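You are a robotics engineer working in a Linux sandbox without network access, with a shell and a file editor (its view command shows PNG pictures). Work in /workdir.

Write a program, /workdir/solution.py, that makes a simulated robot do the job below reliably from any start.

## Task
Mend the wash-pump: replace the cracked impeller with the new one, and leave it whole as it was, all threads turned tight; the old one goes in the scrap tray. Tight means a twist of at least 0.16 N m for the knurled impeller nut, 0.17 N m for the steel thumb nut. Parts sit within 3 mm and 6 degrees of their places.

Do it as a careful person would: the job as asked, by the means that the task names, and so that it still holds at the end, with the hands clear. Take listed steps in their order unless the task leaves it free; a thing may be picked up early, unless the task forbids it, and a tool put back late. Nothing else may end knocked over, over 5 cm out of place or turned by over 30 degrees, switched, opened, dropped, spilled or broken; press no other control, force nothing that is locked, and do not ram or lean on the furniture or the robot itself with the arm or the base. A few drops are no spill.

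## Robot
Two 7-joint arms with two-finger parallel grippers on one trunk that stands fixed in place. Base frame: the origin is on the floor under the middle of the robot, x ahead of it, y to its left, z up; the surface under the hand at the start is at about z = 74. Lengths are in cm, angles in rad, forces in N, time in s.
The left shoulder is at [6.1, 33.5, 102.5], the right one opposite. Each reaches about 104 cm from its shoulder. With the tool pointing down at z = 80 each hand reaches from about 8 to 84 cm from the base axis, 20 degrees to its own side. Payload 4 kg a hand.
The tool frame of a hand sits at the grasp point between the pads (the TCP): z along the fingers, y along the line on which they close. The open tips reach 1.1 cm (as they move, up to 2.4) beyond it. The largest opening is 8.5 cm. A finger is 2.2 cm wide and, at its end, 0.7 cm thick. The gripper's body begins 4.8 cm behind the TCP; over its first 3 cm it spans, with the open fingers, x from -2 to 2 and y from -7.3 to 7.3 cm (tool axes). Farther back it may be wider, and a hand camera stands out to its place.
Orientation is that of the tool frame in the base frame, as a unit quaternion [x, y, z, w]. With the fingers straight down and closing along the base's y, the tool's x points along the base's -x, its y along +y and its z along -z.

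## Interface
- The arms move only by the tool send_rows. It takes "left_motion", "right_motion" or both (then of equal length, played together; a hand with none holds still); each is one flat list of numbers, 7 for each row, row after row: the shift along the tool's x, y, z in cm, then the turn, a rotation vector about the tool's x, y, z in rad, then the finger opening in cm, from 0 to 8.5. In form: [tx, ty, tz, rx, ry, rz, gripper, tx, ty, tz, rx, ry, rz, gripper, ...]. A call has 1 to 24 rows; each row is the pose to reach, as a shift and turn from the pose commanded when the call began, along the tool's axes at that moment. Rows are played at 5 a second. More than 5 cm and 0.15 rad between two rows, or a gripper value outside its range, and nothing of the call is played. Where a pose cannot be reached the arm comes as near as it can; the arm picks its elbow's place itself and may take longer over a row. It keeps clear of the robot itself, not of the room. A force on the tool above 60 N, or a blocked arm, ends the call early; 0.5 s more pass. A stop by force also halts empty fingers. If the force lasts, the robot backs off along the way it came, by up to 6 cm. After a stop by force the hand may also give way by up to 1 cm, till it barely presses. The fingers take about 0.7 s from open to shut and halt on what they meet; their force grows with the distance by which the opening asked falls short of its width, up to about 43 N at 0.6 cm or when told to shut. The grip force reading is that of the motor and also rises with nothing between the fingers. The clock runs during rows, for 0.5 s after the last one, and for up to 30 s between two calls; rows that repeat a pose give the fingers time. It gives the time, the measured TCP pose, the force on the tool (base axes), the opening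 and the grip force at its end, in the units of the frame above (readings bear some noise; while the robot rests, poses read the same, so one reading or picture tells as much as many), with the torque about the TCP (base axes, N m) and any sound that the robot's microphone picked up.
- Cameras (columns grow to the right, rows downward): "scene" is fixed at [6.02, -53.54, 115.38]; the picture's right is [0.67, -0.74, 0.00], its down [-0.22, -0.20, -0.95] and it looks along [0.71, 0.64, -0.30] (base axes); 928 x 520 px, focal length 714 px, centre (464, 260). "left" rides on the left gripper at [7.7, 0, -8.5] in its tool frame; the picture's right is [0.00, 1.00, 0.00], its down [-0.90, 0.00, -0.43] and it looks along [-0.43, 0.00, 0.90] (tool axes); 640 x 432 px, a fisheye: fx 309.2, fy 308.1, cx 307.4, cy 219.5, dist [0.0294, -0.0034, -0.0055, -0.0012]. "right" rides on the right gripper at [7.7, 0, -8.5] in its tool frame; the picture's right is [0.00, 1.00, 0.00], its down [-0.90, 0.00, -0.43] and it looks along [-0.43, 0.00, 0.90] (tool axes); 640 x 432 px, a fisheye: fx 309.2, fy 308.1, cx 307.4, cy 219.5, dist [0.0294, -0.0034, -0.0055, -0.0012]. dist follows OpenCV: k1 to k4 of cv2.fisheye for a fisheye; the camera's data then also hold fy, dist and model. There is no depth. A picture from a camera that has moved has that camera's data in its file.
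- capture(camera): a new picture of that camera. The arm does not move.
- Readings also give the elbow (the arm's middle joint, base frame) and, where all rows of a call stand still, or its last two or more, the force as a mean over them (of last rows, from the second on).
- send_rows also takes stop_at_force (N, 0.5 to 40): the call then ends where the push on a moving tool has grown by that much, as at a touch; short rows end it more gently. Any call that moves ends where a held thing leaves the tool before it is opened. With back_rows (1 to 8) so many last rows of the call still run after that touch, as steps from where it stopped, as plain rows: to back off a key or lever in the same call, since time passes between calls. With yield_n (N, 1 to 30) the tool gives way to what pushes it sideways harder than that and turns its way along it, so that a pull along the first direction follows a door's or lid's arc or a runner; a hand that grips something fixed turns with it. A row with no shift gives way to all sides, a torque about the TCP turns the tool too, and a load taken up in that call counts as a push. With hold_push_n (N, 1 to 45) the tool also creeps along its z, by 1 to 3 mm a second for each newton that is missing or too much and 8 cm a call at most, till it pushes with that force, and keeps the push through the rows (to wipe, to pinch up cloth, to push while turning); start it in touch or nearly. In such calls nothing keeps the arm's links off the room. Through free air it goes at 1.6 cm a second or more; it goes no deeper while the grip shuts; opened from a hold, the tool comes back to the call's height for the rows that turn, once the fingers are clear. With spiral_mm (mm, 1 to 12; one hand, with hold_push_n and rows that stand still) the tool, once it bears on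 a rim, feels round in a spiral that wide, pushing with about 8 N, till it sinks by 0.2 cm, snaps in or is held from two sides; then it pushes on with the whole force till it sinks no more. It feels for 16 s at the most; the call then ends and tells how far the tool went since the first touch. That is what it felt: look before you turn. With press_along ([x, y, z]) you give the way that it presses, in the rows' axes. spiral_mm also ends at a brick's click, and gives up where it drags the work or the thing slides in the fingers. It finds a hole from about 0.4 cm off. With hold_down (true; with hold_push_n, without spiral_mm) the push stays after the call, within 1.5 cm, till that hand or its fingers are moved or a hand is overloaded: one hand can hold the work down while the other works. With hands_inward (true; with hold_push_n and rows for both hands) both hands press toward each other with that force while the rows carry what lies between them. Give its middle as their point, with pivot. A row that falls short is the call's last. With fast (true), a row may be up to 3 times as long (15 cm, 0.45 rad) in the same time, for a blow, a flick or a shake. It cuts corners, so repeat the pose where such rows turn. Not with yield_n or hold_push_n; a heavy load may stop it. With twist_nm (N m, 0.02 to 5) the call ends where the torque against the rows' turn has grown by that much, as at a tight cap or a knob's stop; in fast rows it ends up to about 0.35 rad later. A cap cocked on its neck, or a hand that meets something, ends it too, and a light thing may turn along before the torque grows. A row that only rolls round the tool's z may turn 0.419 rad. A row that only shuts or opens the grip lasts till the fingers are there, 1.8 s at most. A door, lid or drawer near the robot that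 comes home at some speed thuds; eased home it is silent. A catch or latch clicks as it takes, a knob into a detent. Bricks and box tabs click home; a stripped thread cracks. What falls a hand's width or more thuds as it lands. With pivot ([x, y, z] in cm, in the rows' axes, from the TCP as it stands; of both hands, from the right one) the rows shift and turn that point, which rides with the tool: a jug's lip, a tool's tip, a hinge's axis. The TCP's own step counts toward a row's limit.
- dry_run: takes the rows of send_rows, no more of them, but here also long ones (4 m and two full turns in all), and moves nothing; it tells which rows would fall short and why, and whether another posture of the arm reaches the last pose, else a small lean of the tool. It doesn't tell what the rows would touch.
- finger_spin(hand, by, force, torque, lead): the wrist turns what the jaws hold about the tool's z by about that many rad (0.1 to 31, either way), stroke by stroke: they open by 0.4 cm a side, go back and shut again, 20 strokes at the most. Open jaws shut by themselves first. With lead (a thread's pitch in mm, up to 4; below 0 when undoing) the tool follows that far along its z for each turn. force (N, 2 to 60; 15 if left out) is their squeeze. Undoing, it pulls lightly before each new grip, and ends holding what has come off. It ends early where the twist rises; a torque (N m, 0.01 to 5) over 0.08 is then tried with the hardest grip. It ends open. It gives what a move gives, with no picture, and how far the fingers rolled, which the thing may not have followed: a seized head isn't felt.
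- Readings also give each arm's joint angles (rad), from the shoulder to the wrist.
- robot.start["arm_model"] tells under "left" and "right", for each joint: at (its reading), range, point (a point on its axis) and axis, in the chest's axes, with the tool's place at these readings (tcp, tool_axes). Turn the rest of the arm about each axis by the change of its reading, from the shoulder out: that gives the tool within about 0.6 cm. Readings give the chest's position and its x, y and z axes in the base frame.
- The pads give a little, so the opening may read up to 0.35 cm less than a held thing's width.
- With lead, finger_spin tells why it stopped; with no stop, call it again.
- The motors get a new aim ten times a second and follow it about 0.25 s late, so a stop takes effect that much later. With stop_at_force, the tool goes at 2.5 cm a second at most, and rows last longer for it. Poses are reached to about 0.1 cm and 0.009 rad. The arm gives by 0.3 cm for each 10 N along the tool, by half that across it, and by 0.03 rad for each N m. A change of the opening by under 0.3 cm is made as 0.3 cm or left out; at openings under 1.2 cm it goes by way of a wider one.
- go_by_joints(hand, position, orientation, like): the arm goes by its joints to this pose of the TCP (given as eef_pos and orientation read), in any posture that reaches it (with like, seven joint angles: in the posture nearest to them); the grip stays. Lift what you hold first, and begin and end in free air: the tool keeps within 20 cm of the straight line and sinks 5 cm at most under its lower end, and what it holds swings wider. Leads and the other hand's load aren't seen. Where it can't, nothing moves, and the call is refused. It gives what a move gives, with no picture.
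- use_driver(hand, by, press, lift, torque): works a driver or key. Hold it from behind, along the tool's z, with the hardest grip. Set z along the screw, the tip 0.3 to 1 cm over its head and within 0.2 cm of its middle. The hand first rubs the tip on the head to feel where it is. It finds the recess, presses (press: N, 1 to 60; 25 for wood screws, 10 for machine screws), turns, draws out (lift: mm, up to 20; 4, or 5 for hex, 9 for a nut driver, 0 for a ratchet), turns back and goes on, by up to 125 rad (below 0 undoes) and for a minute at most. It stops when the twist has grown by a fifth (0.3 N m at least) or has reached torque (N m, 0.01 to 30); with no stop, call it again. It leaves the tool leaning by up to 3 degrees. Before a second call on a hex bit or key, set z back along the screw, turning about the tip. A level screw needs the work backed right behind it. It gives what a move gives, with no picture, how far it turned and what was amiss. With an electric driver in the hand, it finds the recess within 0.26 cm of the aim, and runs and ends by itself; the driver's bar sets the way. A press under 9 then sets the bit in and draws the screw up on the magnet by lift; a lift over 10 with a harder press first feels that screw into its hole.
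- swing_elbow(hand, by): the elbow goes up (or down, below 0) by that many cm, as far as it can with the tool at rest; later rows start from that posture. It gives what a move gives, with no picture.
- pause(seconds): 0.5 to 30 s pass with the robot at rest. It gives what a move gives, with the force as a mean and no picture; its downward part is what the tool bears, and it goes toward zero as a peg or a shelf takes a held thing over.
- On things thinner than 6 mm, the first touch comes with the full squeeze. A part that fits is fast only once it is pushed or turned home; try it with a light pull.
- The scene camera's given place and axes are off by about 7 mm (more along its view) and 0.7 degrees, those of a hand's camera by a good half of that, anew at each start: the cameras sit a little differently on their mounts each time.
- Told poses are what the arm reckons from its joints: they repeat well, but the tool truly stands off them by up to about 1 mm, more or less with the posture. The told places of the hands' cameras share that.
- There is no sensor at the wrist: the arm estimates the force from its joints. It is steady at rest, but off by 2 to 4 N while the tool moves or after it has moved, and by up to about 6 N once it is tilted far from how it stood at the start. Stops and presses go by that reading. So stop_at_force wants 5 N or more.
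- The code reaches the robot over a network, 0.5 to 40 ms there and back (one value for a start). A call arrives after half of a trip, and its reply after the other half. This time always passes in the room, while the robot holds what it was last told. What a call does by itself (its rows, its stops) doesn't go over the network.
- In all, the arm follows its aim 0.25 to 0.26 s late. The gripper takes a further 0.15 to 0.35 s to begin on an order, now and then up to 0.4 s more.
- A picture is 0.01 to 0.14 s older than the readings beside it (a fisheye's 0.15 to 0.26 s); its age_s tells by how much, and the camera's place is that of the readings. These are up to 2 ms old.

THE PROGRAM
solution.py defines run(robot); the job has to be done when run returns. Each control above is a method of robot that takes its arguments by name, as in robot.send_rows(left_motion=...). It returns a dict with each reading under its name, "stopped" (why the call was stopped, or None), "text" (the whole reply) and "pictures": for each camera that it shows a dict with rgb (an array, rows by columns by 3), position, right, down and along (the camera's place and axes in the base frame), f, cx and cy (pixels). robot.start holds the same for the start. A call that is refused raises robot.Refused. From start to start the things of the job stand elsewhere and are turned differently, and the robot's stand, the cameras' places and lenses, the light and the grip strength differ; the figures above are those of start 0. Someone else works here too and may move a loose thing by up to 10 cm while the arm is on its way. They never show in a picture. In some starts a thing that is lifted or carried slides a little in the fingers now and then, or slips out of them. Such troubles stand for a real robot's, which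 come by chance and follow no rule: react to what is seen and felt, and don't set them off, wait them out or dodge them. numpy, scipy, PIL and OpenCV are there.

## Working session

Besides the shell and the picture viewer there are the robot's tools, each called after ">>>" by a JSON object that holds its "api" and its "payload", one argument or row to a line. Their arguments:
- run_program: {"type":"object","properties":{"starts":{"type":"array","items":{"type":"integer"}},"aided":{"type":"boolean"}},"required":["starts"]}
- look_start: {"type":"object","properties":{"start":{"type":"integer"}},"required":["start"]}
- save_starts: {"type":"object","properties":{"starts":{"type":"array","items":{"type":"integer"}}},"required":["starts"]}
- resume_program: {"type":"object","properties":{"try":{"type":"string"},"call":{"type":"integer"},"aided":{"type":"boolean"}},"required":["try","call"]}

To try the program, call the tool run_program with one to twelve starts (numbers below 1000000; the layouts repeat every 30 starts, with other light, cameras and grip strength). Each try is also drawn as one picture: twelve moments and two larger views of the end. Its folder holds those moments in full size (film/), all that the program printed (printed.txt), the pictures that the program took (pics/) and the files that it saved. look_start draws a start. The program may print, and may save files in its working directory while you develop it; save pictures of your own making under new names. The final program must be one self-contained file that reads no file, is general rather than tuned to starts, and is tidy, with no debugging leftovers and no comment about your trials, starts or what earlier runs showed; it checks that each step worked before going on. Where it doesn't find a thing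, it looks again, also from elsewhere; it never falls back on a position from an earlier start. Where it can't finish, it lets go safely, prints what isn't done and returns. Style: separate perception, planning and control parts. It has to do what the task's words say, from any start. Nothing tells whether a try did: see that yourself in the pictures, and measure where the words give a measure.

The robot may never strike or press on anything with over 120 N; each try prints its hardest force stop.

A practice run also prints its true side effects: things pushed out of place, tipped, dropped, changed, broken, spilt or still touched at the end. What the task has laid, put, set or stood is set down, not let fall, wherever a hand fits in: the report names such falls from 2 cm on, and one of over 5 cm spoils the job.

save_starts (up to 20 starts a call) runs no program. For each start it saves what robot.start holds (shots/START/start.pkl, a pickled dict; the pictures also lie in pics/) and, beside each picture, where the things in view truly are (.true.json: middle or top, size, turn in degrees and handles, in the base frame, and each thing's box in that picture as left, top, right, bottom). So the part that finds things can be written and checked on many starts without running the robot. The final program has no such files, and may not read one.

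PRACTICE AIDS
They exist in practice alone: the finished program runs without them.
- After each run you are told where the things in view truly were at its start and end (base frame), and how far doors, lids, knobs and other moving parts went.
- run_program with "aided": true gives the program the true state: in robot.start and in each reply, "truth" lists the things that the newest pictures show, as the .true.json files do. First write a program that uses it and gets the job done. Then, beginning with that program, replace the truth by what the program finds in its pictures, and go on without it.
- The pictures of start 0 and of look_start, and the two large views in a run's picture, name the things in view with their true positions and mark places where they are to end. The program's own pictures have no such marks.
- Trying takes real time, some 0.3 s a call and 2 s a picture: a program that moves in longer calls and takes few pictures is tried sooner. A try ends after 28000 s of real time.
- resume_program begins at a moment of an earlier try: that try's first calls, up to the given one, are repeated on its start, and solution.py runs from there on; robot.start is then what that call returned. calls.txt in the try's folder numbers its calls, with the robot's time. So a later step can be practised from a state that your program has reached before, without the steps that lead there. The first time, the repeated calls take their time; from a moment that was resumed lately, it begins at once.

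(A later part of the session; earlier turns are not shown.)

```bash
cd /workdir; cat src/p5_plan.py src/p6_control.py
```

```text
# ----------------------------------------------------------------------------
# Planning: reach, clearance, and where things are put down
# ----------------------------------------------------------------------------

WRIST_BACK = 31.0           # from the TCP to the wrist
ARM_LENGTH = 72.5           # from the shoulder to the wrist, not quite stretched
PUMP_REACH = 62.5           # the pump's shaft stands no farther from the shoulder while it is worked on
PART_REACH = 70.5
ROLL_RANGE = 2.7            # to either side of the middle yaw
FINGERTIP = 2.33
BITE = 1.3
HAND_RADIUS = 11.5
HOVER = 4.6                 # the hand looks at a part from this far above its grasp point
WIDE_OPEN = 8.5
CRUISE = 3.3                # a part is carried this far over the bare table
TIGHT = 1.2                 # by so much the gaps between berths may shrink where room is short
TIPPING_PITCH = 1.32        # with the TCP at this height, the hand just clears the table
TIPPING_HEIGHT = 2.5
ROW_TURN = 0.14


class Stance:
    """The tool's orientation: straight down, rolled to yaw, then leant by a level rotation vector."""

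    def __init__(self, yaw, lean=(0.0, 0.0, 0.0)):
        self.yaw = yaw
        self.lean = np.array(lean, float)

    @classmethod
    def pitched(cls, yaw, pitch):
        """Leant with both fingertips level, the camera going up; down for a pitch below 0."""
        return cls(yaw, np.cross(UP, heading(yaw)) * pitch)

    @property
    def axes(self):
        return rotation(self.lean) @ rotation(UP * self.yaw) @ np.diag([-1.0, 1.0, -1.0])

    @property
    def slant(self):
        return float(np.linalg.norm(self.lean))

    def turned(self, angle):
        return Stance(self.yaw + angle, rotation(UP * angle) @ self.lean)

    def toward(self, other, share):
        return Stance(self.yaw + (other.yaw - self.yaw) * share, self.lean + (other.lean - self.lean) * share)

    def turn_to(self, other):
        return abs(other.yaw - self.yaw) + np.linalg.norm(other.lean - self.lean)

    def reaches(self, point):
        return np.linalg.norm(point - WRIST_BACK * self.axes[:, 2] - SHOULDER) <= ARM_LENGTH


def outward(point):
    return heading(bearing(point - SHOULDER))


def middle_yaw(point):
    """The tool's yaw at this point when the wrist's roll joint is in the middle of its range."""
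    return bearing(point - SHOULDER) - 2.95


def usable_yaw(yaw, point):
    return middle_yaw(point) + wrap(yaw - middle_yaw(point))


def camera_outward(point):
    """The yaw at which the camera points away from the shoulder."""
    return usable_yaw(bearing(point - SHOULDER) + math.pi, point)


def stroke_start(point, way):
    """The stance from which the wrist turns a nut farthest; way is 1 to tighten, -1 to undo."""
    return Stance(middle_yaw(point) + way * ROLL_RANGE)


def drawn_in(point, good):
    """The point, moved level toward the shoulder till good(point) holds."""
    places = (point - outward(point) * distance for distance in np.arange(0.0, 30.0, 0.5))
    return next(filter(good, places), point)


def hand_spheres(opening):
    """The hand as points (tool frame) with the radius that each keeps clear above itself."""
    half = [(0.0, opening / 2 + 0.4, finger_reach(opening), 1.2), (0.0, opening / 2 + 1.6, -1.5, 1.6),
            (0.0, 5.2, -4.0, 2.2), (0.0, 1.6, -4.8, 2.5)]
    trunk = [(0.0, 0.0, z, 4.2) for z in (-7.8, -13.0, -19.0, -25.0)]
    return np.array(half + [(x, -y, z, r) for x, y, z, r in half] + trunk + [(7.7, 0.0, -6.0, 3.5)])


def clearance(tcp, stance, opening, obstacles):
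    """The least level gap between the hand and the obstacles (x, y, radius, top) that rise to it."""
    spheres = hand_spheres(opening)
    places = Pose(tcp, stance.axes).to_world(spheres[:, :3])
    gaps = np.linalg.norm(places[:, None, :2] - obstacles[:, :2], axis=2) - spheres[:, 3:] - obstacles[:, 2]
    lowest = places[:, 2:] - spheres[:, 3:] * math.sin(stance.slant)
    return np.where(lowest < obstacles[:, 3] + 0.4, gaps, 99.0).min()


def merit(tcp, stance, opening, obstacles, near):
    """How well a stance suits at this place: room round the hand, reach, and little turning from the yaw near."""
    strain = max(abs(stance.yaw - middle_yaw(tcp)) - 2.5, 0) + 4 * (not stance.reaches(tcp + UP * HOVER))
    room = clearance(tcp, stance, opening, obstacles)
    return min(5 * room, room, 1.5) - 5 * strain - 0.1 * abs(stance.yaw - near)


def grasp_point(part_pose, kind, stance):
    """Where the TCP goes to take the part. Leaning fingers reach past its axis, and no deeper than upright ones."""
    height = kind.grip - FINGERTIP + 1.1 * math.sin(stance.slant) + BITE * math.cos(stance.slant)
    return part_pose.to_world(UP * height) - (FINGERTIP - BITE) * stance.axes[:, 2]


class Bench:
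    """What stands where."""

    def __init__(self):
        self.thumb_nuts = [Part(THUMB_NUT, STUD_CIRCLE * heading(angle) + UP * 10.2, name=f"thumb nut {number}")
                           for number, angle in enumerate(STUD_ANGLES, 1)]
        self.cover = Part(COVER, UP * 9.6)
        self.ring = Part(RING, UP * 7.6)
        self.impeller_nut = Part(IMPELLER_NUT, UP * 10.5)
        self.collar = Part(COLLAR, UP * 9.7)
        self.old_impeller = Part(IMPELLER, UP * 7.9, name="cracked impeller")
        self.new_impeller = Part(IMPELLER, UP * 7.9, fitted=False, name="new impeller")
        self.kept = [*self.thumb_nuts, self.cover, self.ring, self.impeller_nut, self.collar]
        self.parts = [*self.kept, self.old_impeller, self.new_impeller]
        self.pump = None
        self.tray = None
        self.table = None
        self.berths = {}            # the places kept free for the parts that come off
        self.spoilt = []            # (place, radius) where a part could not be put down

    @property
    def closed(self):
        return all(part.seated for part in (self.cover, *self.thumb_nuts))

    def pump_shape(self):
        """The pump as it is now. Parts that have play on it only hide things."""
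        shape = body_shape()
        for part in self.parts:
            if part.fitted:
                firm = (part.kind.lead > 0 and part.seated) or (part is self.cover and self.closed)
                shape.add(part.kind.shape, part.place, edges=firm)
        return shape

    def seat_of(self, part):
        return self.pump.carrying(Pose.upright(part.place))

    def loose(self, but=None):
        return [part for part in self.parts if part.pose is not None and part is not but]

    def obstacles(self, but=None, pump=True, clutter=True):
        """Upright cylinders (x, y, radius, top) round all that stands on the table."""
        bodies = [(part.pose, [(0, 0, part.kind.radius, min(part.kind.height, 2.1)),
                               (0, 0, min(part.kind.radius, 3.0), part.kind.height)]) for part in self.loose(but)]
        bodies.append((self.tray, [(x, y, 0.3, TRAY_HEIGHT) for x, y in along(TRAY_CORNERS + TRAY_CORNERS[:1], 45)]))
        if pump:
            drums = [(x, y, 0.3, PLATE_TOP) for x, y in along(PLATE_CORNERS + PLATE_CORNERS[:1], 59)]
            drums += [(0, 0, 7.2, FLANGE_TOP), (0, 0, 3.4, PIN_TOP)]
            drums += [(*nut.seat[:2], 1.3, PIN_TOP) for nut in self.thumb_nuts]
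            drums += [(5.2, 0, 1.7, PIN_TOP), (0, 0, 2.7, 12.2), (0, 0, 1.9, PIPE_TOP)] * self.cover.fitted
            bodies.append((self.pump, drums))
        things = [np.insert(pose.to_world([x, y, top]), 2, radius)
                  for pose, drums in bodies if pose is not None for x, y, radius, top in drums]
        if clutter and self.table is not None:
            things += [(x, y, 1.0, TABLE + 27) for x, y, _ in self.table.clutter]
        return np.array(things + [(0, 0, 0, TABLE)])

    def highest_along(self, start, end, radius, pump=True):
        """The top of the tallest thing that comes within radius of the way."""
        things = self.obstacles(pump=pump, clutter=False)
        way = np.linspace(start[:2], end[:2], 30)
        gaps = np.linalg.norm(way[:, None] - things[:, :2], axis=2).min(0) - things[:, 2]
        return max([TABLE, *things[gaps < radius, 3]])

    def room_to_turn(self, point):
        return self.table is None or point[2] > TABLE + 27 or self.table.to_clutter[cell_of(point)] > HAND_RADIUS

    def could_stand(self, part, view, place):
        """Whether the view could show the part at this place on the table, the pump's base plate or its flange."""
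        x, y, z = self.pump.to_own(place)
        if place[2] < TABLE + 0.1:
            borne = self.table.to_edge[cell_of(place)] > 0 and self.table.to_clutter[cell_of(place)] > 0
        else:
            borne = (np.abs([x, y]) < PLATE_CORNERS[2]).all() if z < 1.0 else 3.0 < math.hypot(x, y) < 7.2
        if not borne:
            return False
        if any(flat_distance(place, other.pose.origin) < min(other.kind.radius, 3.3) + 0.5
               for other in self.loose(part)):
            return False
        top = self.pump.to_own(place + UP * part.kind.height)
        return not self.pump_shape().hidden(top[None], self.pump.to_own(view.camera().origin))[0]

    def carry_way(self, kind, grip, ends, stances):
        """The hand's poses, row by row, on the way where a fall would do least harm: low, and over bare table."""
        shares = np.linspace(0, 1, 80)
        body = np.vstack([hand_spheres(kind.width), [*grip.origin, kind.radius]])
        offsets = np.array([body[:, :3] @ stances[0].toward(stances[1], share).axes.T for share in shares])
        hang = body[:, 3] * math.sin(max(stance.slant for stance in stances)) - offsets[..., 2]
        things = self.obstacles(clutter=False)

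        def profile(corners):
            way = along([at_height(corner, 0.0) for corner in corners], len(shares))
            run = np.linalg.norm(way[1] - way[0])
            places = way[:, None] + offsets
            gaps = np.linalg.norm(places[:, :, None, :2] - things[:, :2], axis=3) - body[:, 3:] - things[:, 2]
            lowest = (np.where(gaps < 0.9, things[:, 3] + 0.6, 0).max(2).clip(TABLE + CRUISE) + hang).max(1)
            ramps = 3.0 * run * np.maximum(abs(np.arange(len(way))[:, None] - np.arange(len(way))) - 1, 0)
            way[:, 2] = (lowest - ramps).max(1)
            fall = (way[:, 2] - hang[:, -1] - TABLE) / PIN_TOP
            astray = (gaps[:, -1].min(1) < 0.3) | (self.table.to_edge[cell_of(way)] < 4.0)
            barred = (self.table.to_clutter[cell_of(places)] < body[:, 3] + 0.5).any(1)
            barred |= [not stances[0].toward(stances[1], share).reaches(point) for share, point in zip(shares, way)]
            return way, run * (0.1 + fall ** 2 + 5 * fall * astray + 30 * barred).sum()

        detours = [[self.pump.origin + radius * heading(angle)] for radius in (10.0, 14.0)
                   for angle in np.radians(range(0, 360, 20))]
        way = min((profile([ends[0], *detour, ends[1]]) for detour in [[], *detours]), key=lambda plan: plan[1])[0]
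        turn = 1.5 / ROW_TURN * stances[0].turn_to(stances[1]) + 1e-6
        corners = np.column_stack([np.vstack([ends[0], way, ends[1]]), turn * np.array([0, *shares, 1])])
        count = math.ceil(np.linalg.norm(np.diff(corners, axis=0), axis=1).sum() / 1.5)
        return [Pose(row[:3], stances[0].toward(stances[1], row[3] / turn).axes) for row in along(corners, count + 1)[1:]]

    def taking_stance(self, part, near, berth):
        """How to take the part so that the hand need not turn on its way: upright, unless it cannot get there so."""
        kind, pose = part.kind, self.seat_of(part) if part.fitted else part.pose
        here, there = self.obstacles(but=part, pump=not part.fitted), self.obstacles(but=part)
        here = np.vstack([here[here[:, 3] > pose.origin[2] + 0.1], here[-1]])

        def score(stance):
            point = grasp_point(pose, kind, stance)
            total = merit(point, stance, kind.gap, here, near) - (1.3 + 2 * stance.slant) * (stance.slant > 0)
            total -= 2 * sum(abs(wrap(stance.yaw - yaw, math.pi)) < 0.4 for yaw in part.blocked)
            if berth is not None:
                return min(total, merit(point + berth - pose.origin, stance, kind.gap, there, near))
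            on_pump = stance.yaw + (self.pump.yaw - pose.yaw) * kind.keyed
            return total - 5 * max(abs(wrap(on_pump - middle_yaw(self.pump.origin))) - 2.5, 0)

        yaws = [usable_yaw(pose.yaw + 2 * math.pi * way / kind.ways, pose.origin) for way in range(kind.ways)]
        pitches = [0.0] if part.fitted else kind.leans
        return max((Stance.pitched(yaw, pitch) for yaw in yaws for pitch in pitches), key=score)

    def leaving_stance(self, kind, grip, stances, place, near):
        """The best of these stances to put the held part down at a place."""
        things = self.obstacles()
        return max(stances, key=lambda stance: merit(place - stance.axes @ grip.origin, stance, kind.gap, things, near))

    def fitting_stance(self, part, load, stance):
        """How to hold a part over its seat, if it has the pose load at this stance."""
        seat = self.seat_of(part)
        if stance.slant < 0.02:
            stance = Stance(stance.yaw)
        if part.kind.keyed:
            yaw = usable_yaw(stance.yaw + seat.yaw - load.yaw, seat.origin)
        else:
            yaw = np.clip(stance.yaw, middle_yaw(seat.origin) - 2.5, middle_yaw(seat.origin) + 2.5)
        return stance.turned(yaw - stance.yaw)

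    def pump_stance(self, place):
        """How to take the pump by its inlet pipe: the farther out it is carried, the more the tool leans outward.

        That brings the arm's own weight nearer to the shoulder, which could not bear both otherwise.
        """
        ends = (self.pump.origin, place)
        farthest = max(ends, key=lambda end: flat_distance(end, SHOULDER))
        slant = np.interp(flat_distance(farthest, SHOULDER), (58.0, 69.0), (0.4, 0.9))
        return Stance.pitched(camera_outward(farthest), slant)

    def scrap_stance(self, grip, near):
        """Where in the tray the held impeller is put, and with what stance: it leans only to reach a far tray."""
        spot = at_height(self.tray.origin - 1.6 * outward(self.tray.origin), TABLE + TRAY_FLOOR)
        for pitch in np.arange(0.0, 1.2, 0.02):
            leaning = Stance.pitched(camera_outward(spot), pitch)
            if leaning.reaches(spot - leaning.axes @ grip.origin + UP * HOVER):
                break
        stances = [leaning] if pitch else map(Stance, middle_yaw(spot) + np.linspace(-2.4, 2.4, 17))
        return spot, self.leaving_stance(IMPELLER, grip, stances, spot, near)

    def in_tray(self, point):
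        return (abs(self.tray.to_own(point)[:2]) < TRAY_CORNERS[2]).all()

    def choose_berth(self, part, pump, berths, keep_off=(), slack=0.0):
        """The free place nearest to the part's seat where the hand can put it down and take it again."""
        radius = part.kind.radius
        fits = (self.table.to_edge > min(radius + 2.0, 6.0) - slack / 2) & (self.table.to_clutter > max(radius + 2.0, 7.0))
< truncated lines 289-343 >
....pump.yaw)
            fits &= ~cells_near(around.origin, 13.2 - slack) & (distance_to_box(around, PLATE_CORNERS[2]) > 4.5 - slack)
        if not self.pump.level:
            raised_side = self.pump.origin - 5.5 * heading(bearing(self.pump.axes[:, 2]))
            fits &= ~cells_near(raised_side, 15.0 - slack)
        return fits

    def nearest_first(self, cells):
        return sorted(GRID[::2, ::3][cells[::2, ::3]], key=lambda place: flat_distance(place, self.pump.origin))

    def pump_stands_well(self):
        return (self.pump.level and self.pump_places(PUMP_REACH + 1.2, 1.5)[cell_of(self.pump.origin)]
                and self.lay_out(self.pump) is not None)

    def choose_work_place(self):
        """The nearest place for the pump that leaves room for all its parts, if possible with some to spare."""
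        for slack, shifts in ((0.0, (0.0, -1.5, 1.5)), (0.8, (0.0, -1.0, 1.0)), (TIGHT, (0.0,))):
            for place in self.nearest_first(self.pump_places(PUMP_REACH + slack / 2, slack)):
                if all(self.lay_out(Pose.upright(place + [0, shift, 0], self.pump.yaw), slack) for shift in shifts):
                    return place
        return None

    def choose_side_place(self):
        """Any place for the pump that frees what it stands on."""
        for slack in (0.0, 1.0, 2.0, 3.0):
            places = self.nearest_first(self.pump_places(PART_REACH, slack))
            if places:
                return places[0]
        return None

    def choose_spare_berth(self):
        """A place for the new impeller from where it leaves the pump a work place."""
        spare, pose = self.new_impeller, self.new_impeller.pose
        spare.pose = None
        place, berth = self.choose_work_place(), None
        if place is not None:
            pump = Pose.upright(place, self.pump.yaw)
            berth = self.choose_berth(spare, pump, self.lay_out(pump), [(place, 15.0), (self.pump.origin, 13.0)], TIGHT)
        spare.pose = pose
        return berth


# ----------------------------------------------------------------------------
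# Control: moving an arm, and handling a part with it
# ----------------------------------------------------------------------------

HARD_SQUEEZE = 1.2


class Arm:
    """Moves one hand and reads its senses."""

    ROWS = 20
    ROW_ROLL = 0.415

    def __init__(self, robot, side):
        self.robot = robot
        self.side = side
        self.reading = robot.start
        self.asked_opening = WIDE_OPEN
        self.mount = Mount()

    def _read(self, name):
        return self.reading[f"{self.side}_{name}"]

    @property
    def position(self):
        return np.array(self._read("eef_pos"), float)

    @property
    def pose(self):
        return Pose(self.position, Rotation.from_quat(self._read("orientation")).as_matrix())

    @property
    def stance(self):
        """The yaw counts whole turns, which the wrist's roll joint tells."""
        axes = self.pose.axes
        lean = np.cross(-UP, axes[:, 2])
        lean *= math.acos(min(1.0, -axes[2, 2])) / max(np.linalg.norm(lean), 1e-9)
        twist, bend, roll = self._read("joint angles")[4:]
        roughly = roll + twist * math.cos(bend) - 2.7
        return Stance(roughly + wrap(bearing(-rotation(-lean) @ axes[:, 0]) - roughly), lean)

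    @property
    def opening(self):
        return self._read("opening")

    @property
    def weight(self):
        """The downward force on the tool."""
        return -self._read("wrist_force")[2]

    @property
    def twist(self):
        """The torque on the tool about the vertical."""
        return self._read("moment")[2]

    def _play(self, steps, opening=None, touch=None):
        """Plays (shift, turn) steps in the tool's axes. Tells whether a touch of that force ended them."""
        if opening is not None:
            self.asked_opening = opening
        rows = [float(value) for shift, turn in steps for value in (*shift, *turn, self.asked_opening)]
        options = {"stop_at_force": touch} if touch else {}
        self.reading = self.robot.send_rows(**{f"{self.side}_motion": rows}, **options)
        if self.reading["stopped"] and not touch:
            raise Mishap(self.reading["stopped"])
        return bool(self.reading["stopped"])

    def follow(self, way, opening=None):
        """Goes through free air by way of these poses, one row for each."""
        for done in range(0, len(way), self.ROWS):
            steps = [pose.within(self.pose) for pose in way[done:done + self.ROWS]]
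            self._play([(step.origin, rotation_vector(step.axes)) for step in steps], opening)

    def move(self, point, stance, opening=None, step=4.0):
        """Goes straight to a pose through free air."""
        here, first = self.position, self.stance
        count = math.ceil(max(np.linalg.norm(point - here) / step, first.turn_to(stance) / ROW_TURN, 1))
        self.follow([Pose(here + (point - here) * share, first.toward(stance, share).axes)
                     for share in np.arange(1, count + 1) / count], opening)

    def settle(self, point, stance, opening=None, within=0.06):
        """Goes to a pose and corrects what is left over."""
        for _ in range(4):
            there = np.linalg.norm(point - self.position) < within and abs(stance.yaw - self.stance.yaw) < within / 4
            if there and opening in (None, self.asked_opening):
                return
            self.move(point, stance, opening)
        if np.linalg.norm(point - self.position) > within + 0.2:
            raise Mishap("the arm does not get there")

    def shift(self, vector, step=2.0, touch=None):
        """Shifts the hand from where it was last sent. Tells whether it touched something on the way."""
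        count = math.ceil(max(np.linalg.norm(vector) / step, 1))
        for done in range(0, count, self.ROWS):
            stride = vector @ self.pose.axes / count
            if self._play([(stride * (row + 1), np.zeros(3)) for row in range(min(count - done, self.ROWS))],
                          touch=touch):
                return True
        return False

    def grip(self, opening):
        self._play([(np.zeros(3), np.zeros(3))], opening)

    def roll(self, angle, press=0.0):
        """Turns the hand clockwise about its own axis, after a small advance. Returns how far it turned."""
        before = self.stance.yaw
        count = math.ceil(max(abs(angle) / self.ROW_ROLL, 1))
        self._play([(UP * press, UP * angle * row / count) for row in range(0 if press else 1, count + 1)])
        return before - self.stance.yaw

    def swing_elbow(self, by):
        self.reading = self.robot.swing_elbow(hand=self.side, by=by)

    def unwind(self, point, roll):
        """Goes by its joints to a point high up, with the elbow on top and the wrist rolled from its middle."""
        self.move(at_height(self.position, point[2]), self.stance)
        orientation = Rotation.from_matrix(Stance(middle_yaw(point) + roll).axes).as_quat()
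        self.reading = self.robot.go_by_joints(
            hand=self.side, position=point.tolist(), orientation=orientation.tolist(),
            like=[bearing(point - SHOULDER), 0.3, 0.0, 1.4, 0.0, 1.45, roll])

    def look(self):
        self.reading = self.robot.pause(seconds=0.5)
        return View(self.robot.capture(camera=self.side)["pictures"][self.side], self.opening, self.mount)


class Hand:
    """The working arm among the things on the bench, and what it holds."""

    TOUCH = 6.0

    def __init__(self, arm, bench):
        self.arm = arm
        self.bench = bench
        self.part = None
        self.grip = None            # the held part's pose in the tool's frame
        self.free_height = None     # of the TCP just before the fingers closed

    @property
    def load(self):
        """The held part's pose."""
        return self.arm.pose.carrying(self.grip)

    @property
    def holding(self):
        return self.part is not None and -0.38 < self.arm.opening - self.part.kind.width < 0.25

    def check_hold(self):
        if self.part is not None and not self.holding:
            raise Mishap("it is not in the fingers")

    def travel(self, point, stance, opening=None):
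        """Goes to a pose over the top of whatever stands on the way, and turns only where there is room."""
        arm, bench = self.arm, self.bench
        if flat_distance(arm.position, point) > 1.0 or abs(stance.yaw - arm.stance.yaw) > 0.1:
            hang = self.part.kind.grip if self.part else FINGERTIP
            level = bench.highest_along(arm.position, point, HAND_RADIUS) + hang + 1.5
            start, end = (at_height(place, max(level, place[2])) for place in (arm.position, point))
            first = arm.stance
            for place in (start, drawn_in(start, bench.room_to_turn)):
                if np.linalg.norm(place - arm.position) > 0.4:
                    arm.move(drawn_in(place, first.reaches), first)
            arm.move(drawn_in(drawn_in(end, bench.room_to_turn), stance.reaches), stance, opening)
            if flat_distance(drawn_in(end, stance.reaches), arm.position) > 1.0:
                arm.move(drawn_in(end, stance.reaches), stance)
        arm.settle(point, stance, opening, within=0.3)
        self.check_hold()

    def stance_for(self, place):
        """The present stance, turned about the vertical so as to put the held part down at this place."""
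        now = self.arm.stance
        stances = [now.turned(angle) for angle in np.arange(-21, 22) * math.pi / 12]
        return self.bench.leaving_stance(self.part.kind, self.grip, stances, place, now.yaw)

    def bring(self, foot, stance):
        """Carries the held part, slowly and low, till its foot is at this point."""
        arm, point = self.arm, foot - stance.axes @ self.grip.origin
        if flat_distance(arm.position, point) > 1.0:
            arm.follow(self.bench.carry_way(self.part.kind, self.grip, (arm.position, point), (arm.stance, stance)))
        arm.settle(point, stance)
        self.check_hold()

    def descend_on(self, part, pose, stance):
        """From above, slips the open fingers over the part."""
        arm, point = self.arm, grasp_point(pose, part.kind, stance)
        arm.settle(at_height(point, arm.position[2]), stance, part.kind.gap)
        if arm.shift(point - arm.position, step=0.4, touch=10.0) or arm.position[2] > point[2] + 0.2:
            part.blocked.append(stance.yaw)
            raise Mishap("the fingers met something on their way down")
        arm.settle(point, stance)

    def close_on(self, part, pose, squeeze=None):
        self.free_height = self.arm.position[2]
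        self.part, self.grip = part, pose.within(self.arm.pose)
        self.grip.origin[1] = 0.0
        self.arm.grip(part.kind.width - (squeeze or part.kind.squeeze))
        self.check_hold()

    def let_go(self):
        gap = self.part.kind.gap if self.part else self.arm.asked_opening
        self.part = None
        self.arm.grip(gap)

    def back_off(self):
        self.let_go()
        self.arm.move(drawn_in(self.arm.position + UP * HOVER, self.arm.stance.reaches), self.arm.stance)

    def lift(self, height):
        """Draws the held part straight up. If it sticks, it is lowered again."""
        start = self.arm.position
        stuck = self.arm.shift(UP * height, step=0.3, touch=14.0)
        self.check_hold()
        if stuck:
            self.arm.shift(at_height(self.arm.position, start[2]) - self.arm.position, step=0.2, touch=self.TOUCH)
            raise Mishap("it sticks")

    def heave(self, height):
        """Raises the heavy thing in the fingers till its foot is at that height."""
        for _ in range(4):
            self.arm.shift(UP * min(height - self.load.origin[2] + 0.3, 2.0), step=0.35)
            self.check_hold()
            if self.load.origin[2] > height - 0.2:
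                return
        raise Mishap("it does not come up")

    def unburden(self):
        """Lowers the heavy thing in the fingers till the table bears it."""
        if self.arm.weight > 9.0:
            self.arm.shift(-UP * max(self.load.origin[2] - TABLE - 0.3, 0.3), step=0.3, touch=20.0)
        for _ in range(10):
            if self.arm.weight < 9.0:
                return
            self.arm.shift(-UP * 0.35)

    def lower_onto(self, height):
        """Lowers the held part till it touches. Returns how far above that height its lowest point stays."""
        kind = self.part.kind

        def gap():
            return self.load.origin[2] - kind.radius * math.sin(self.load.tilt) - height

        for _ in range(2):
            self.arm.shift(-UP * max(gap() + 0.55, 0.3), step=0.25, touch=self.TOUCH)
            self.check_hold()
            if gap() < 0.2:
                break
        return gap()

    def turn_nut(self, way):
        """One stroke of the wrist with the nut in the fingers. Tells whether the hand kept to the nut's axis."""
        nut = self.part
        axis = self.bench.seat_of(nut).origin
        angle = self.arm.stance.yaw - stroke_start(axis, -way).yaw
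        nut.turns -= self.arm.roll(angle, press=0.1 if way > 0 else 0.0) / (2 * math.pi)
        self.check_hold()
        return flat_distance(self.arm.position, axis) < 0.22

    def wind_back(self, nut, way):
        """With open fingers round the nut, gets ready for the next stroke."""
        seat = self.bench.seat_of(nut)
        stance = stroke_start(seat.origin, way)
        self.arm.roll(self.arm.stance.yaw - stance.yaw)
        self.arm.settle(grasp_point(seat, nut.kind, stance), stance)

    def pulls_free(self):
        """Whether the held nut follows a light pull."""
        self.arm.shift(UP * 0.38)
        if self.arm.position[2] > self.free_height + 0.23:
            return True
        self.arm.shift(-UP * 0.38)
        return False

    def feel_twist(self):
        """Turns clockwise in small steps. Returns the torque after each, and whether it pried the jaws wider."""
        twists, openings = [], [self.arm.opening]
        for _ in range(13):
            self.arm.roll(0.1)
            twists.append(self.arm.twist)
            openings.append(self.arm.opening)
        return np.array(twists), np.diff(openings) > 0.01

    def measure_twist(self, nut):
        """Turns a seated nut till the pads slip on it. Returns the twist it bears while they climb its knurls."""
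        seat = self.bench.seat_of(nut)
        stance = Stance(middle_yaw(seat.origin) + 0.6)
        readings = []
        for gripping in (False, True):
            self.arm.roll(self.arm.stance.yaw - stance.yaw)
            self.arm.settle(grasp_point(seat, nut.kind, stance), stance)
            if gripping:
                self.close_on(nut, seat, HARD_SQUEEZE)
            readings.append(self.feel_twist())
        self.let_go()
        (idle, _), (twists, climbing) = readings
        return np.mean(twists[climbing] if climbing.sum() > 2 else twists) - idle[1:].mean()
```

```bash
cd /workdir; sed -n 283,348p src/p5_plan.py; cat src/p7_scout.py
```

```text
        return (abs(self.tray.to_own(point)[:2]) < TRAY_CORNERS[2]).all()

    def choose_berth(self, part, pump, berths, keep_off=(), slack=0.0):
        """The free place nearest to the part's seat where the hand can put it down and take it again."""
        radius = part.kind.radius
        fits = (self.table.to_edge > min(radius + 2.0, 6.0) - slack / 2) & (self.table.to_clutter > max(radius + 2.0, 7.0))
        fits &= cells_near(SHOULDER, PART_REACH) & ~cells_near(pump.origin, max(12.5, radius + 8.5))
        fits &= distance_to_box(pump, PLATE_CORNERS[2]) > max(radius + 1.5, 3.5) - slack / 2
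        fits &= distance_to_box(self.tray, TRAY_CORNERS[2]) > max(radius + 1.5, 4.0) - slack / 2
        for other in self.parts:
            place = berths.get(other) if other.pose is None else other.pose.origin
            if other is not part and place is not None:
                fits &= ~cells_near(place, radius + other.kind.radius + 2.5 - slack)
        for place, distance in keep_off:
            fits &= ~cells_near(place, distance)
        if not fits.any():
            return None
        from_seat = np.linalg.norm(GRID[..., :2] - pump.to_world(part.seat)[:2], axis=2)
        cost = from_seat - 1.2 * np.minimum(self.table.to_edge, radius + 6.0)
        return GRID[fits][np.argmin(cost[fits])]

    def berth_for(self, part):
        for berths, slack in product((self.berths, {}), (0.0, TIGHT)):
            place = self.choose_berth(part, self.pump, berths, self.spoilt, slack)
            if place is not None:
                return place
        raise Failure(f"there is no room for the {part.name}")

    def tipping_place(self, part):
        """A free place, and the nearly level stance there that has room to lie behind it."""
        things, tried = self.obstacles(), list(self.spoilt)
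        while (place := self.choose_berth(part, self.pump, {}, tried, TIGHT)) is not None:
            stance = Stance.pitched(camera_outward(place), TIPPING_PITCH)
            if min(clearance(place + UP * TIPPING_HEIGHT, way, part.kind.gap, things)
                   for way in (stance, Stance(stance.yaw))) > 0.5 and self.table.to_edge[cell_of(place)] > 5.0:
                return place, stance
            tried.append((place, 1.5))
        raise Failure(f"there is no room to turn the {part.name} over")

    def lay_out(self, pump, slack=TIGHT):
        """A berth for each part that comes off, or None if they do not all find one with up to that slack."""
        for tried in sorted({0.0, slack}):
            berths = {}
            for part in sorted(self.kept, key=lambda part: -part.kind.radius):
                berths[part] = self.choose_berth(part, pump, berths, slack=tried)
                if berths[part] is None:
                    break
            else:
                return berths
        return None

    def pump_places(self, reach, slack):
        """The cells within reach where the pump can stand."""
        fits = cells_near(SHOULDER, reach) & (self.table.to_edge > 8.0 - slack)
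        for corner in PLATE_CORNERS:
            sideways = self.pump.axes @ [*corner, 0] * [0, 1, 0]
            fits &= self.table.to_edge[cell_of(GRID + sideways)] > 0.9 - slack
        fits &= self.table.to_clutter > 14.0 - slack
        fits &= distance_to_box(self.tray, TRAY_CORNERS[2]) > PUMP_RADIUS + 1.0 - slack
        if self.new_impeller.pose is not None:
            around = Pose.upright(self.new_impeller.pose.origin, self.pump.yaw)
            fits &= ~cells_near(around.origin, 13.2 - slack) & (distance_to_box(around, PLATE_CORNERS[2]) > 4.5 - slack)
        if not self.pump.level:
            raised_side = self.pump.origin - 5.5 * heading(bearing(self.pump.axes[:, 2]))
            fits &= ~cells_near(raised_side, 15.0 - slack)
        return fits


# ----------------------------------------------------------------------------
# Looking: taking the camera to where it shows what is needed
# ----------------------------------------------------------------------------

# Places high over the table (x, y), each with the wrist's roll from its middle.
STATIONS = [(56, -32, 2.7), (56, -2, 2.4), (58, 8, 0.7), (62, -18, 1.1), (62, -8, -0.6), (64, -38, -0.2)]


class Scout:
    """Keeps the bench's knowledge up to date with the hand camera."""

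    def __init__(self, hand):
        self.hand = hand
        self.arm = hand.arm
        self.bench = hand.bench
        self.views = []             # the latest ones from round the pump

    def look_from(self, point, roll):
        point = drawn_in(point, lambda place: Stance(0.0).reaches(place) and self.bench.room_to_turn(place))
        self.hand.travel(point, Stance(middle_yaw(point) + roll), None if self.hand.part else WIDE_OPEN)
        return self.arm.look()

    def overviews(self):
        for x, y, roll in STATIONS:
            yield self.look_from(np.array([x, y, TABLE + 32]), roll)

    def look_round(self, centre):
        """Four views of a place, from all sides."""
        point = drawn_in(at_height(centre, TABLE + 23), lambda place: flat_distance(place, SHOULDER) < 65)
        rolls = np.array([2.3, 0.8, -0.7, -2.2]) * (1 if self.arm.stance.yaw > middle_yaw(point) else -1)
        return [self.look_from(point - UP * 0.7 * index, roll) for index, roll in enumerate(rolls)]

    def seek_pump(self):
        """Finds the pump roughly, from high up. Returns the views that it took."""
        bench, views, pose = self.bench, [], None
        for view in self.overviews():
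            views.append(view)
            pose = pose or find_pump(view, bench.pump_shape(), self.arm.position + [10, 0, 0], 24, bench.cover.fitted)
            if pose is not None and len(views) > 1:
                bench.pump = resting(pose)
                return views
        raise Failure("the pump is not to be seen")

    def study_pump(self):
        """Finds the pump exactly, and with it how the camera sits on the hand."""
        bench = self.bench
        for _ in range(4):
            centre = bench.pump.origin
            self.views = self.look_round(centre)
            if not self.fit_pump():
                self.seek_pump()
            elif flat_distance(bench.pump.origin, centre) < 3.0:
                return
        raise Failure("the pump cannot be made out")

    def fit_pump(self):
        bench, mount = self.bench, self.arm.mount
        shape, known = bench.pump_shape(), mount.error
        sightings = (find_pump(view, shape, bench.pump.origin, 14, bench.cover.fitted) for view in self.views)
        for guess in filter(None, chain([bench.pump], sightings)):
            pose, score = calibrate_on(self.views, shape, guess)
            if score > PUMP_KEPT:
                bench.pump = pose
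                return True
            mount.error = known
        return False

    def survey(self):
        """Finds the pump, the tray and the free table top."""
        bench = self.bench
        views = self.seek_pump()
        self.study_pump()
        views += self.views
        self.seek_tray(views)
        bench.table = TableMap(views, bench.pump.origin, [(bench.pump.origin, 13.0), (bench.tray.origin, 10.0)])
        self.views = views

    def seek_tray(self, views):
        for view in chain(views, self.overviews()):
            pose = find_tray(view)
            if pose is not None:
                self.bench.tray = pose
                return
        raise Failure("the scrap tray is not to be seen")

    def track_tray(self):
        """Updates the tray's pose from where the hand is. Tells whether it stood about where it was thought to."""
        bench, view = self.bench, self.arm.look()
        pose, score = fit_shape([view], tray_shape(), bench.tray, TURNING, reaches=(12, 8, 5, 3, 2))
        if score < TRAY_KEPT:
            self.seek_tray([view])
            return False
        moved = flat_distance(pose.origin, bench.tray.origin)
        bench.tray = pose
        return moved < 1.0

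    def sees_in_tray(self, part):
        _, score = spot_part(self.arm.look(), part.kind, part.pose, 4.0, lambda _, place: self.bench.in_tray(place))
        return score > SEAT_SURE

    def track_pump(self, view):
        """Updates the pump's pose from a close view. Tells whether it stood about where it was thought to."""
        bench, hand = self.bench, self.hand
        shape = bench.pump_shape()
        if hand.part is not None:
            held = hand.load.within(bench.pump)
            shape.add(hand.part.kind.shape, held.origin, held.yaw, edges=False)
        pose, score = fit_shape([view], shape, bench.pump, TURNING)
        if score < PUMP_KEPT:
            self.study_pump()
            return False
        moved = flat_distance(pose.origin, bench.pump.origin)
        bench.pump = pose
        return moved < 0.5

    def hover_at_seat(self, part, choose_stance):
        """Brings the open hand over a part on the pump. Returns the stance that it has there."""
        for _ in range(4):
            seat = self.bench.seat_of(part)
            stance = choose_stance(seat)
            self.hand.travel(grasp_point(seat, part.kind, stance) + UP * HOVER, stance, part.kind.gap)
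            if self.track_pump(self.arm.look()):
                return stance
        raise Mishap("the pump is not where it was")

    def sees_standing(self, part):
        """Updates a loose part's pose from where the hand is. Tells whether it stands where it was thought to."""
        pose, score = fit_part([self.arm.look()], part.kind, part.pose)
        if score < PART_KEPT:
            self.search(part, part.pose)
            return False
        moved = flat_distance(pose.origin, part.pose.origin)
        part.pose = pose
        return moved < 0.6

    def hover_over(self, part, berth):
        """Brings the open hand over a loose part. Returns the stance that it has there."""
        for _ in range(4):
            stance = self.bench.taking_stance(part, self.arm.stance.yaw, berth)
            self.hand.travel(grasp_point(part.pose, part.kind, stance) + UP * HOVER, stance, part.kind.gap)
            if self.sees_standing(part):
                return stance
            if part.fitted:
                break
        raise Mishap("it is not where it was")

    def sees_slide(self, view):
        """Whether the view shows the held part off its place in the fingers."""
        kind, expected = self.hand.part.kind, self.hand.load
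        pose, score = fit_part([view], kind, expected)
        off = flat_distance(pose.origin, expected.origin) > 0.2 or abs(wrap(pose.yaw - expected.yaw)) > 0.025
        return off and score > PART_SURE

    def sees_on_pump(self, part, views):
        seat = self.bench.seat_of(part)
        pose, score = fit_shape(views, part.kind.shape, seat, ON_SEAT, reaches=(3, 2, 2))
        return score > SEAT_SURE and np.linalg.norm(pose.origin - seat.origin) < 0.3

    def confirm_on_pump(self, part):
        view = self.arm.look()
        if not (self.track_pump(view) and self.sees_on_pump(part, [view])):
            self.search(part, self.bench.seat_of(part))
            if not part.seated:
                raise Mishap("it is not on its seat")

    def find_loose(self, part, views, last, radius, lies, floors=(0.0,)):
        """Tells whether the views show the part in one of these lies, on a floor at one of these heights."""
        finds = [(*find_part(views, kind, Pose.upright(at_height(last.origin, TABLE + floor), last.yaw), radius,
                             partial(self.bench.could_stand, part)), kind) for kind, floor in product(lies, floors)]
        part.pose, _, part.kind = max(finds, key=lambda find: find[1])
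        return part.pose is not None

    def search(self, part, last):
        """Finds a part that is not at its last pose: back on its seat, close by, or anywhere on the table."""
        bench = self.bench
        part.pose, part.fitted, part.kind = None, False, part.lies[0]
        if flat_distance(last.origin, bench.pump.origin) < PUMP_RADIUS:
            self.study_pump()
            for part.turns in (part.turns, THREAD_TURNS, THREAD_TURNS / 2, 0.0):
                if self.sees_on_pump(part, self.views):
                    part.fitted = True
                    return
        if self.find_loose(part, self.look_round(last.origin), last, 18.0, part.lies):
            return
        self.study_pump()
        if self.find_loose(part, self.views, bench.pump, PUMP_RADIUS, part.lies, (0.0, PLATE_TOP, FLANGE_TOP)):
            return
        if not self.find_loose(part, list(self.overviews()), last, 45.0, part.lies):
            raise Failure(f"the {part.name} is not to be found")

    def check_round(self, centre):
        """Makes sure of the loose parts near a place, and searches for those that are not where they were."""
        bench, views = self.bench, self.look_round(centre)
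        for part in bench.loose(but=bench.old_impeller):
            if flat_distance(part.pose.origin, centre) < part.kind.radius + 13.0:
                seeing = witnesses(views, part.pose.origin, partial(bench.could_stand, part))
                if seeing and fit_part(seeing, part.kind, part.pose)[1] < PART_KEPT:
                    self.search(part, part.pose)

    def find_new_impeller(self):
        """It may stay unseen as long as the pump is not level, for then it can lie under it."""
        spare, pump = self.bench.new_impeller, self.bench.pump
        if not self.find_loose(spare, self.views, pump, 34.0, spare.lies) and pump.level:
            if not self.find_loose(spare, list(self.overviews()), pump, 45.0, spare.lies):
                raise Failure("the new impeller is not to be seen")
```

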